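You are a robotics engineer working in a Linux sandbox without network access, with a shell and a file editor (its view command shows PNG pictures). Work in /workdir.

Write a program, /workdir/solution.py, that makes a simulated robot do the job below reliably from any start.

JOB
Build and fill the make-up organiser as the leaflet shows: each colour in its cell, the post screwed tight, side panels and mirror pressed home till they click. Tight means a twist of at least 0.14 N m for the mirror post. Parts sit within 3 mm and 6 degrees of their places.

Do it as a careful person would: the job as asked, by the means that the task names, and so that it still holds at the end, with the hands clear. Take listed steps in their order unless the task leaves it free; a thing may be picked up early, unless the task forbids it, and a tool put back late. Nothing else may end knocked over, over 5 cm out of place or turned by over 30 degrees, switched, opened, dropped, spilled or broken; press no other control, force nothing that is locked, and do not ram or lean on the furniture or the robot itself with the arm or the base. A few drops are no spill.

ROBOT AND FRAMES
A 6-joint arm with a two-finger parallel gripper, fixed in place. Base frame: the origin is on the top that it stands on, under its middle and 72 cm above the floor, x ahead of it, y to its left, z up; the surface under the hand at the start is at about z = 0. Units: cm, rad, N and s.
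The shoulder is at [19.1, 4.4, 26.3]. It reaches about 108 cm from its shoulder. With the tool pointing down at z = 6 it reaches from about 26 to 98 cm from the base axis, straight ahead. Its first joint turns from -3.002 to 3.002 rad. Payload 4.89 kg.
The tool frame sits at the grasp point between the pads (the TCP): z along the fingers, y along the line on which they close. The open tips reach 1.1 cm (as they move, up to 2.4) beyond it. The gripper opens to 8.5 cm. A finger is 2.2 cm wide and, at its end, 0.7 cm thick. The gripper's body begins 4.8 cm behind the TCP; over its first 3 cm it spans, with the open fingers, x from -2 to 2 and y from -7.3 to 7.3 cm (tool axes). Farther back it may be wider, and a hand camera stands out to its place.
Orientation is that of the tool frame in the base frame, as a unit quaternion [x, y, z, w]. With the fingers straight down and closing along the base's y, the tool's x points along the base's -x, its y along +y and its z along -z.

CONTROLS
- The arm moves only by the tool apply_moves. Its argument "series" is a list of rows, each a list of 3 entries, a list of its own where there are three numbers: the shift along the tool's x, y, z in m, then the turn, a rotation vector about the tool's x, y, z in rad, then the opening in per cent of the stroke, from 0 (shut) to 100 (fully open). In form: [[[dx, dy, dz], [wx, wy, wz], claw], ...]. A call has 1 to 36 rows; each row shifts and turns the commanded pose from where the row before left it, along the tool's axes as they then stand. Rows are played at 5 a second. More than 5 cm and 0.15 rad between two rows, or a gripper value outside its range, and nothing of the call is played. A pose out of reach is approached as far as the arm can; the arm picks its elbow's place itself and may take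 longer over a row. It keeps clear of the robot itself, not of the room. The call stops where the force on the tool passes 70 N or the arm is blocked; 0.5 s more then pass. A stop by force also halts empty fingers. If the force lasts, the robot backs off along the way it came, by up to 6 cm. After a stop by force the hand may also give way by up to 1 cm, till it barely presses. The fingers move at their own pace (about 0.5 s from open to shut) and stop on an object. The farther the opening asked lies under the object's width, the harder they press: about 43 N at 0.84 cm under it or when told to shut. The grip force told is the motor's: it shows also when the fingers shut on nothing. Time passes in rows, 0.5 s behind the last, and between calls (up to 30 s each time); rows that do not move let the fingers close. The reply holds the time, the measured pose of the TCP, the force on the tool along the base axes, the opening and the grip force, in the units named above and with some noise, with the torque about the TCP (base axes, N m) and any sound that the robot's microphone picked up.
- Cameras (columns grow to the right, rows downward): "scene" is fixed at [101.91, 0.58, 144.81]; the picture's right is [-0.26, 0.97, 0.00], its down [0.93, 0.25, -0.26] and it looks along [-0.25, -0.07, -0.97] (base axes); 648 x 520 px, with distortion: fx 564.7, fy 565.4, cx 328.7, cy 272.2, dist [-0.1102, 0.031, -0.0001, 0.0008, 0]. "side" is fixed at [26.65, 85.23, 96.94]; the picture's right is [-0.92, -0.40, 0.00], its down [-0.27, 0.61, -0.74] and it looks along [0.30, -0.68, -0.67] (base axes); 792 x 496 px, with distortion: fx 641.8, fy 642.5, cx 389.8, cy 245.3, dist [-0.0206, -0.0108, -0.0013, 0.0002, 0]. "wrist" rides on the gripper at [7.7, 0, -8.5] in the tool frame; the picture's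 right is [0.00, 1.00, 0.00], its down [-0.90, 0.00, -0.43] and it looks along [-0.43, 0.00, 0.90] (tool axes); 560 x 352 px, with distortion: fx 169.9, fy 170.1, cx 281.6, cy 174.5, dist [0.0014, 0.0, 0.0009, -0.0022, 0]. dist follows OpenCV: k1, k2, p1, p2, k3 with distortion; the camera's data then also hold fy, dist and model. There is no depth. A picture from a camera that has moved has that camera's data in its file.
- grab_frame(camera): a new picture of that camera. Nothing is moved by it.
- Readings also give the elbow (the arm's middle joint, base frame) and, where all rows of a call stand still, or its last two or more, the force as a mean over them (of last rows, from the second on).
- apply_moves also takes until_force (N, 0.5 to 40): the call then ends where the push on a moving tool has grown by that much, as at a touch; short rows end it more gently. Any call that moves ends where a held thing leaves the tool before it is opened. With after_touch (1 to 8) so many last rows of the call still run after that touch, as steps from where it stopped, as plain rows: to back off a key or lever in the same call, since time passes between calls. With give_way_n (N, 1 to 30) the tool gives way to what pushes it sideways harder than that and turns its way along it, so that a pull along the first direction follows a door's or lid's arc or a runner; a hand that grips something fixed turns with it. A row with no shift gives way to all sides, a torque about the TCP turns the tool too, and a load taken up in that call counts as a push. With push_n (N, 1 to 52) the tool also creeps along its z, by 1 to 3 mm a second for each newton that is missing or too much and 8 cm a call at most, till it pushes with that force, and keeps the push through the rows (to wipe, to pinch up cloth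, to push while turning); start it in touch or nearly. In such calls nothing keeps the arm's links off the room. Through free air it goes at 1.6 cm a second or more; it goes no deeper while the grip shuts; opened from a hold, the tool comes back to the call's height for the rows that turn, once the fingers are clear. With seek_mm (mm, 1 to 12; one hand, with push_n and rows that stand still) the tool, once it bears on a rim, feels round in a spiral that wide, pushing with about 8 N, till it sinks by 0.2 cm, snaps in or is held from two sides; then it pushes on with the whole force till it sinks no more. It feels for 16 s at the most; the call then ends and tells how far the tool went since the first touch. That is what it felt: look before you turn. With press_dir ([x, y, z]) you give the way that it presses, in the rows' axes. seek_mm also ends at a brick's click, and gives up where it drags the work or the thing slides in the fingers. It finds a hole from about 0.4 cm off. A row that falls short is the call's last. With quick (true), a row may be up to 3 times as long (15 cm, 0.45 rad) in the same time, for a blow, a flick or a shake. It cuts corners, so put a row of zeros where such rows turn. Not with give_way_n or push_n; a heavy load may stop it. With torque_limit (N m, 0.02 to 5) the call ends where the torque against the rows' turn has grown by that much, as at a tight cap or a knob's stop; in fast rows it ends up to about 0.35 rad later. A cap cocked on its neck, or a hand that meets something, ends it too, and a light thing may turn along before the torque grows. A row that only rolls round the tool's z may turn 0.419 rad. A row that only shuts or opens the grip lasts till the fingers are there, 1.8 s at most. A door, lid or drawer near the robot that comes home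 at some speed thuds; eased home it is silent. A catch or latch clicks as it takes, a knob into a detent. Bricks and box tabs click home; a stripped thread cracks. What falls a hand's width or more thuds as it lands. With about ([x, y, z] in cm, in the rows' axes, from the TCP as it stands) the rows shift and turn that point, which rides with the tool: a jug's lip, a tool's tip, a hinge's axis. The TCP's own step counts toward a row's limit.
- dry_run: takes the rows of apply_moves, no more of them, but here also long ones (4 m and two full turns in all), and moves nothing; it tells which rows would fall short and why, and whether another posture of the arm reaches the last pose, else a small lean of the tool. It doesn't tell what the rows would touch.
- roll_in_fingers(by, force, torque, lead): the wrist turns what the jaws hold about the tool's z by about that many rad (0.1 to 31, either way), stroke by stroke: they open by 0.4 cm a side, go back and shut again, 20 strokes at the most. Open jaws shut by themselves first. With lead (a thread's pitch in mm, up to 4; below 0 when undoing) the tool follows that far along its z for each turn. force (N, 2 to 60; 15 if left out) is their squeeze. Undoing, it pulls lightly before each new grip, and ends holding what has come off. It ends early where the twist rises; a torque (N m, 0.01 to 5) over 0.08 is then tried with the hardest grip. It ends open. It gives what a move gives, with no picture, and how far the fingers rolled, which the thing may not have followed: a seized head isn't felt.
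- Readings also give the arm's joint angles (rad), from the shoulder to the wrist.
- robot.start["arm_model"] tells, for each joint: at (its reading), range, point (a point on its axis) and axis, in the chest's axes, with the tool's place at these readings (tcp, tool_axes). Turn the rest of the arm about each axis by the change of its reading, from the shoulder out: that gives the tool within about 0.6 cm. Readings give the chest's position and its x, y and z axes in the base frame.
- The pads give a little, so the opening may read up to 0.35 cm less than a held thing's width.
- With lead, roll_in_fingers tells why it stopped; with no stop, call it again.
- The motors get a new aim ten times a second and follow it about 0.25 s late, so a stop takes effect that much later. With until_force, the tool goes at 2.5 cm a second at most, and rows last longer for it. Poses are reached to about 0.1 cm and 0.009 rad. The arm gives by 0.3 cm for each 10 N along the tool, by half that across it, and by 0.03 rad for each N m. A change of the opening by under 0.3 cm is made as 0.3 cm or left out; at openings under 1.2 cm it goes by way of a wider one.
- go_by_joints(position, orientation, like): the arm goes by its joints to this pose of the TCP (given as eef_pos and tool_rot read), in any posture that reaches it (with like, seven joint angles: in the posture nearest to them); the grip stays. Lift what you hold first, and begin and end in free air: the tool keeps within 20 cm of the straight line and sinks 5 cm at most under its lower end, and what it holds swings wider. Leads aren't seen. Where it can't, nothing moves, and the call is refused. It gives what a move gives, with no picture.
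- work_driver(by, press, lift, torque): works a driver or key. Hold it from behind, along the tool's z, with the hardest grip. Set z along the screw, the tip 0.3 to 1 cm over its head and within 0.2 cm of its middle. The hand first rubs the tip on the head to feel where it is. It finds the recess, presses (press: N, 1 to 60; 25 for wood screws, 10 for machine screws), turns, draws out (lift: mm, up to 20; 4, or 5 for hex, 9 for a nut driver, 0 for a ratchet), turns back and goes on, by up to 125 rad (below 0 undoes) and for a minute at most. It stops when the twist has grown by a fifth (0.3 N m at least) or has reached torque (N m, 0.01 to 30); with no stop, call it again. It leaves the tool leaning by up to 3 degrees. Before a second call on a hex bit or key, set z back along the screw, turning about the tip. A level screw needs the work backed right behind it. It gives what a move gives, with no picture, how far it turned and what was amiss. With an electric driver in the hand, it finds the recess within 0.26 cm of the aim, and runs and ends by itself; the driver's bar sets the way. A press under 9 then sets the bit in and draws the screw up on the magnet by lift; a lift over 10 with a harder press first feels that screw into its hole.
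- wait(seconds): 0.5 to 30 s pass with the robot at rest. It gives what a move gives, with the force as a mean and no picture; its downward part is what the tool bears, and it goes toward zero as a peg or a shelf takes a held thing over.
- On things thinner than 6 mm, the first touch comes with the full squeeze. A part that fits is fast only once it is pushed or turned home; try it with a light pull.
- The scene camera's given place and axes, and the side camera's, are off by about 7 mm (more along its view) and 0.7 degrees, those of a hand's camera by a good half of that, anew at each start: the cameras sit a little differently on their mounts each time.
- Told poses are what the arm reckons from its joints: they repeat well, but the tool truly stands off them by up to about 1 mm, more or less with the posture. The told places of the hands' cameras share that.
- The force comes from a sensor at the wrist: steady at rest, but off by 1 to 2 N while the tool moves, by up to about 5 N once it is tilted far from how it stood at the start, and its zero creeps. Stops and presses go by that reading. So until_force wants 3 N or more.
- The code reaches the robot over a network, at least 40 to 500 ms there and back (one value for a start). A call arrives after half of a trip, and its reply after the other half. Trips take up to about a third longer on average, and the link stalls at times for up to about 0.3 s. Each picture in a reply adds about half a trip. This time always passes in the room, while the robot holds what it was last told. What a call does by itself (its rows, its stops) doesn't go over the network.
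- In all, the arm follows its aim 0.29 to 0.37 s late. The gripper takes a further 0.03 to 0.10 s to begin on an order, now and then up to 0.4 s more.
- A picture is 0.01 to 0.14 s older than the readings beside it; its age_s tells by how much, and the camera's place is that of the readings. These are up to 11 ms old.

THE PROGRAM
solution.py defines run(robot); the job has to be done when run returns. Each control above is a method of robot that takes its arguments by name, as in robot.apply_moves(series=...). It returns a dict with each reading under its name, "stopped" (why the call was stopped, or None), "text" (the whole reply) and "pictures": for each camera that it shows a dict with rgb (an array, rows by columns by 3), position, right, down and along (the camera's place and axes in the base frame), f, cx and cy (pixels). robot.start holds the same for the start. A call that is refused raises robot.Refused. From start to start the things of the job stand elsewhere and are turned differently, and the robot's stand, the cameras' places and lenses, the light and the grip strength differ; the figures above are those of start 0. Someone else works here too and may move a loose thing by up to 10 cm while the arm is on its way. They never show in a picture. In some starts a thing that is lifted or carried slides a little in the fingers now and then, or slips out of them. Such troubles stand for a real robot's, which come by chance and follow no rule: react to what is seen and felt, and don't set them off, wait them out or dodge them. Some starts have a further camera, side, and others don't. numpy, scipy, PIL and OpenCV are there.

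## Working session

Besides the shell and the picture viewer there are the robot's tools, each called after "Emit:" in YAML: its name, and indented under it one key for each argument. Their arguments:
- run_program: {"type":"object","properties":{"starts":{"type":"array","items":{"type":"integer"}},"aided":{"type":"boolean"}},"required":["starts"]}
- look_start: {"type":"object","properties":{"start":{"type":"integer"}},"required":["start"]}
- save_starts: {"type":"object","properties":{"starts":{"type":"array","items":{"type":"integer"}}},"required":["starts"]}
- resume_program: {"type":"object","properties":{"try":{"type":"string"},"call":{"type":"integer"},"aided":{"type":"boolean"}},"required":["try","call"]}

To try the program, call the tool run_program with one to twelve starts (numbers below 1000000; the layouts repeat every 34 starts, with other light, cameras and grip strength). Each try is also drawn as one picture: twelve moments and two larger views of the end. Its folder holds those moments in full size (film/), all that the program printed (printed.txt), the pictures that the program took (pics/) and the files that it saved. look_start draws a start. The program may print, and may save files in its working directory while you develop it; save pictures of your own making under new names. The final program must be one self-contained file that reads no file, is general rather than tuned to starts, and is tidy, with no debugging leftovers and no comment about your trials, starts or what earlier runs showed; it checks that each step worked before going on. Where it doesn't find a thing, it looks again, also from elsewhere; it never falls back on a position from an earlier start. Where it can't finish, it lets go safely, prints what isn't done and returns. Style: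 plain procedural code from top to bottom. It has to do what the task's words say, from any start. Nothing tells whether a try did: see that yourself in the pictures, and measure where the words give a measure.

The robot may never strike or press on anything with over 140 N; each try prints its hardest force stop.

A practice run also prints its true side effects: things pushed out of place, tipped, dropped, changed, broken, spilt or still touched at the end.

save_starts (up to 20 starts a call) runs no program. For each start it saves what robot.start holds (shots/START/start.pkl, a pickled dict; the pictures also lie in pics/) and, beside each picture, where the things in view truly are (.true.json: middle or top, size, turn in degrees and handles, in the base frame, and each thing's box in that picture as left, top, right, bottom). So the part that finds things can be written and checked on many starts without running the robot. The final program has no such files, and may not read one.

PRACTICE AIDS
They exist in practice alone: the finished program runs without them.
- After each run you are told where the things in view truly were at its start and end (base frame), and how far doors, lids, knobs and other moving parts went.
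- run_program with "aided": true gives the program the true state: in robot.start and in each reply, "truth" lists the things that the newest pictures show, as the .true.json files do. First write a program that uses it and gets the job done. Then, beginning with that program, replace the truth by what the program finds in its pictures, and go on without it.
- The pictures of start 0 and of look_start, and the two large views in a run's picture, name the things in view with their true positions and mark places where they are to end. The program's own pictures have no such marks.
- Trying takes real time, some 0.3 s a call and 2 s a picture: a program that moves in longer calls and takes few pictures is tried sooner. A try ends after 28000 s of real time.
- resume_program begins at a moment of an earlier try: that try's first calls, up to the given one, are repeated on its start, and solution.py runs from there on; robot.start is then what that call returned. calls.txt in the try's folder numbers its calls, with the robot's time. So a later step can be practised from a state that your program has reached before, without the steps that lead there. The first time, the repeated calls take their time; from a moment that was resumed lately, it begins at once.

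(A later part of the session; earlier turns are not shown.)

View /tmp/b.png

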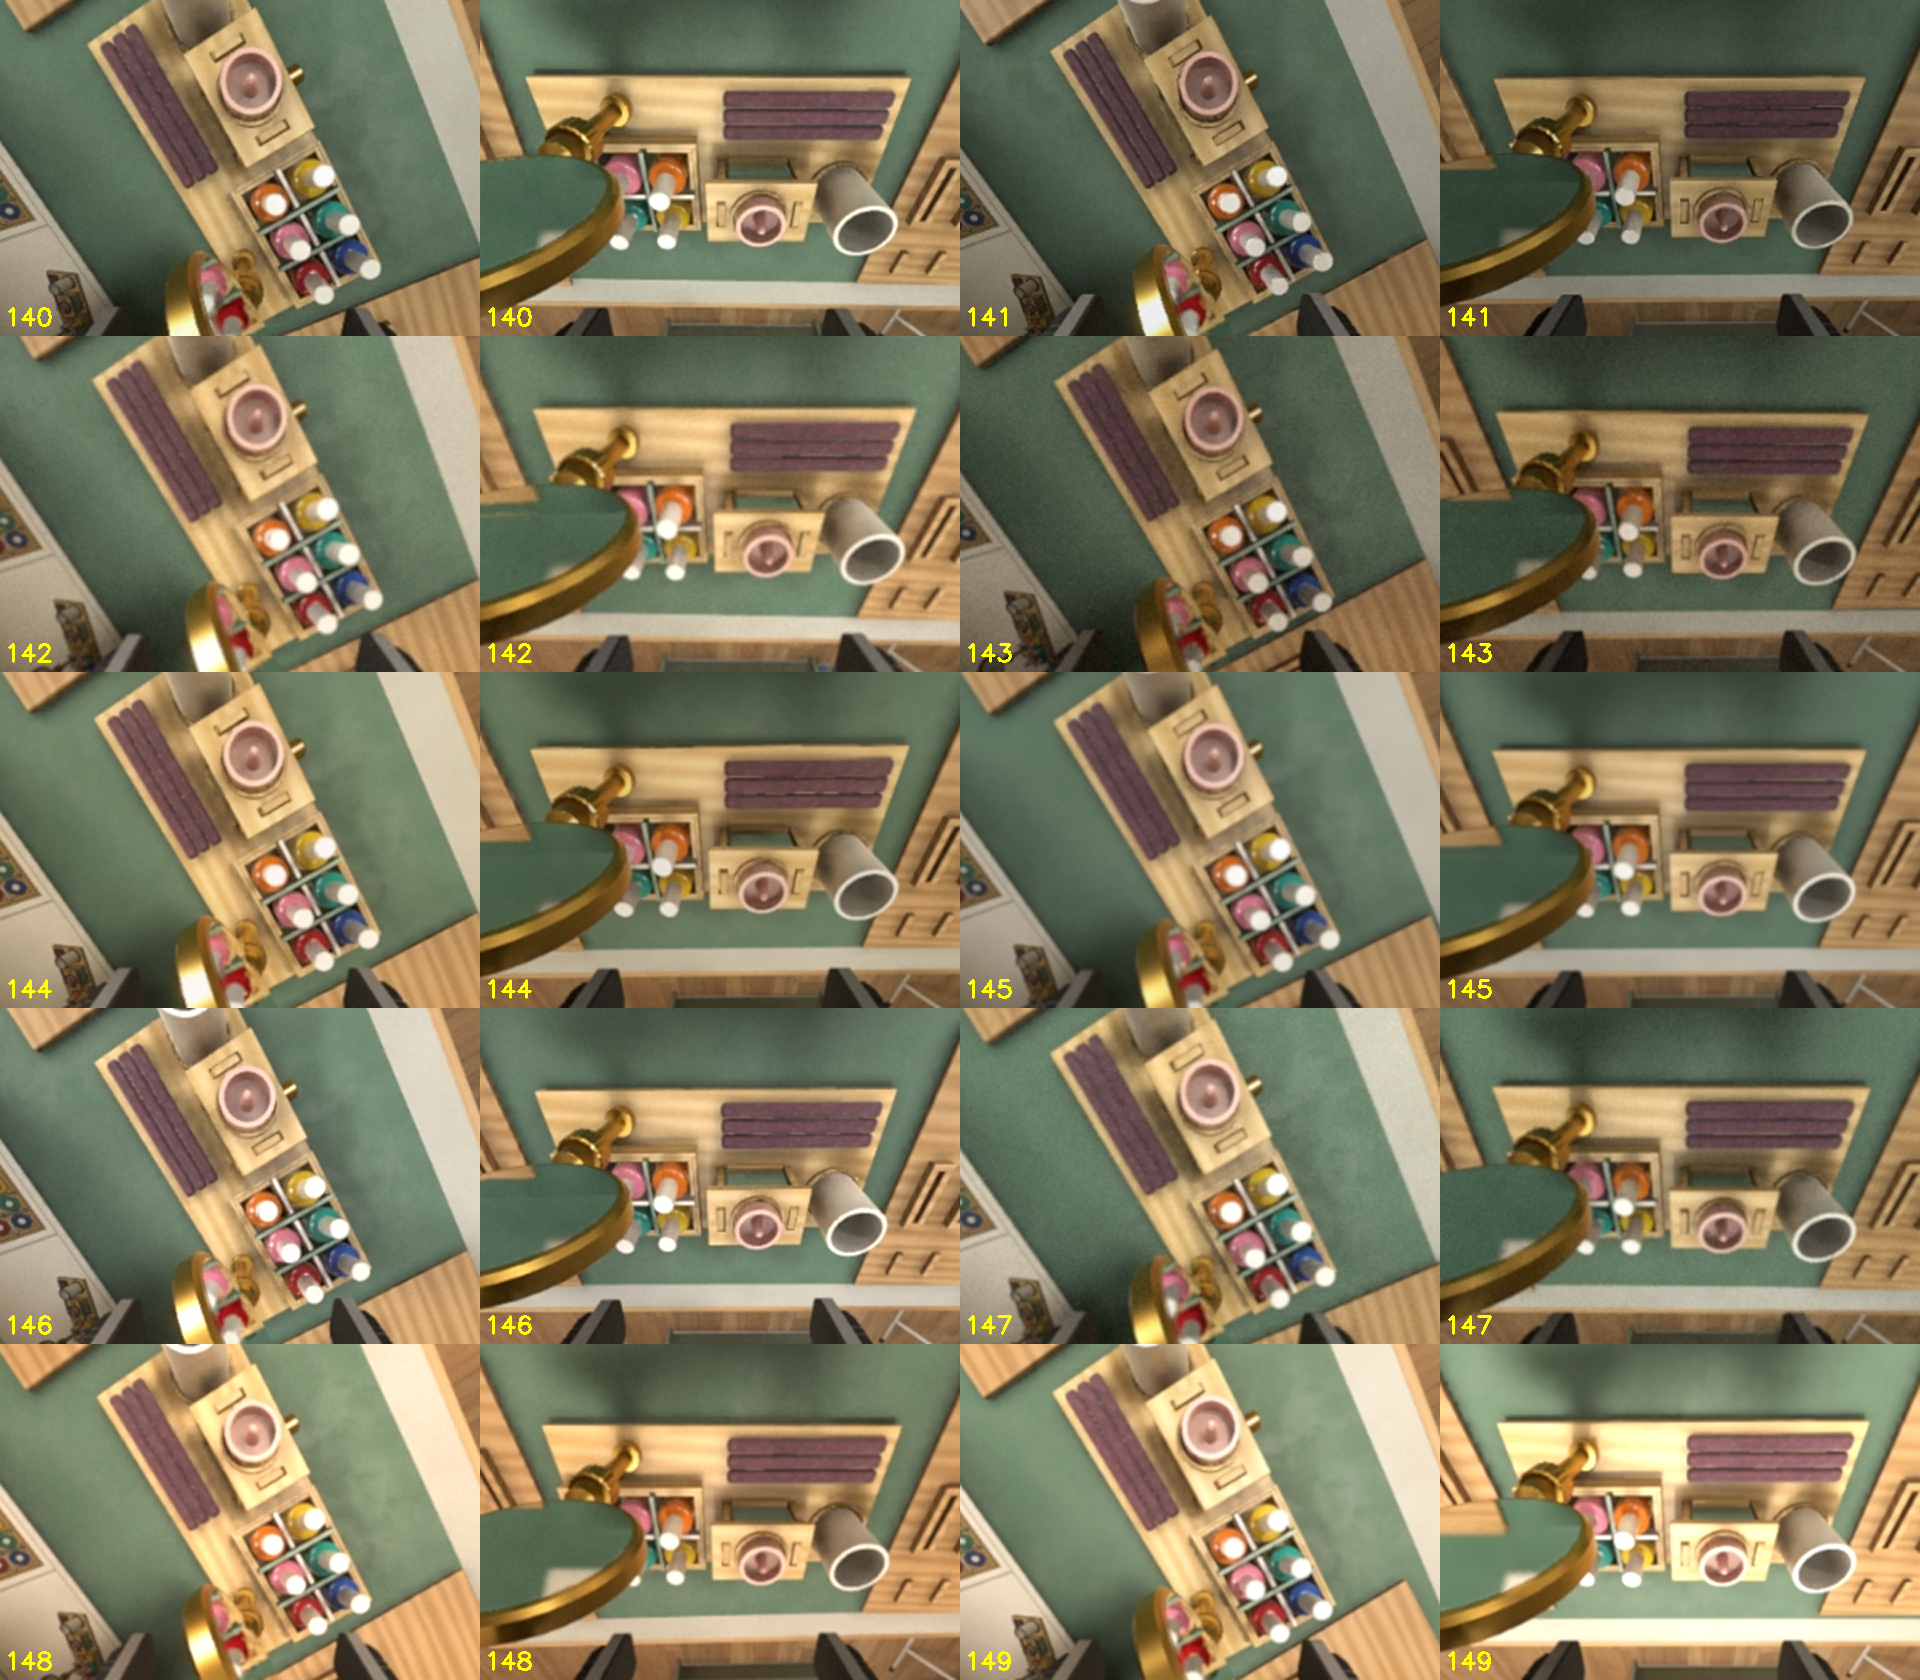

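```bash
cd /workdir; ls; wc -l solution.py; ls -la /tmp/b.png; cat dev/lastpics.py
```

```text
camlib.py
dev
dump.py
dump2.py
pics
runs
shots
solution.py
start0
1849 solution.py
-rw-r--r-- 1 agent agent 4629076 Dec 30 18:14 /tmp/b.png
import sys,cv2,glob,os,numpy as np
run=int(sys.argv[1]); ims=[]
for d in sorted(glob.glob('/workdir/runs/%03d_start*'%run)):
    fs=sorted(glob.glob(d+'/pics/*wrist.png'),key=lambda f:int(os.path.basename(f).split('_')[0]))
    for f in fs[-2:]:
        im=cv2.resize(cv2.imread(f)[20:230,130:430],None,fx=1.6,fy=1.6,interpolation=cv2.INTER_CUBIC); cv2.putText(im,d.split('start')[1],(4,325),0,.8,(0,255,255),2); ims.append(im)
while len(ims)%4: ims.append(0*ims[0])
cv2.imwrite('/tmp/b.png',np.vstack([np.hstack(ims[i:i+4]) for i in range(0,len(ims),4)]))
```

```bash
cd /workdir; python -m py_compile solution.py && echo compiled; grep -nE "open\(|imread|imwrite|pickle|truth|np\.load|np\.save|import " solution.py; ls -la --time-style=full-iso solution.py; ls -d --time-style=full-iso -l runs/027_start140; ls runs/027_start140; for d in runs/027_start*; do echo "== $d"; cat $d/printed.txt | tail -4; done
```

```text
compiled
7:from types import SimpleNamespace as Record
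9:import cv2
10:import numpy as np
11:from numpy.linalg import inv, norm
12:from scipy.spatial.transform import Rotation
-rw-r--r-- 1 agent agent 93358 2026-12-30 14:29:39.973121308 +0000 solution.py
drwxr-xr-x 4 agent agent 4096 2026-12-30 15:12:19.555931823 +0000 runs/027_start140
calls.txt
film
film.png
pics
printed.txt
solution.py
== runs/027_start140
The organiser is built and filled.
== runs/027_start141
The organiser is built and filled.
== runs/027_start142
drawer: it does not show where it was
The organiser is built and filled.
== runs/027_start143
The organiser is built and filled.
== runs/027_start144
The organiser is built and filled.
== runs/027_start145
The organiser is built and filled.
== runs/027_start146
The organiser is built and filled.
== runs/027_start147
The organiser is built and filled.
== runs/027_start148
red bottle: it slipped out of the fingers
The organiser is built and filled.
== runs/027_start149
ring dish: the fingers did not close on it as they should
The organiser is built and filled.
```

```bash
cd /workdir; cmp solution.py runs/027_start149/solution.py && echo same; rm -rf __pycache__
```

```text
same
```

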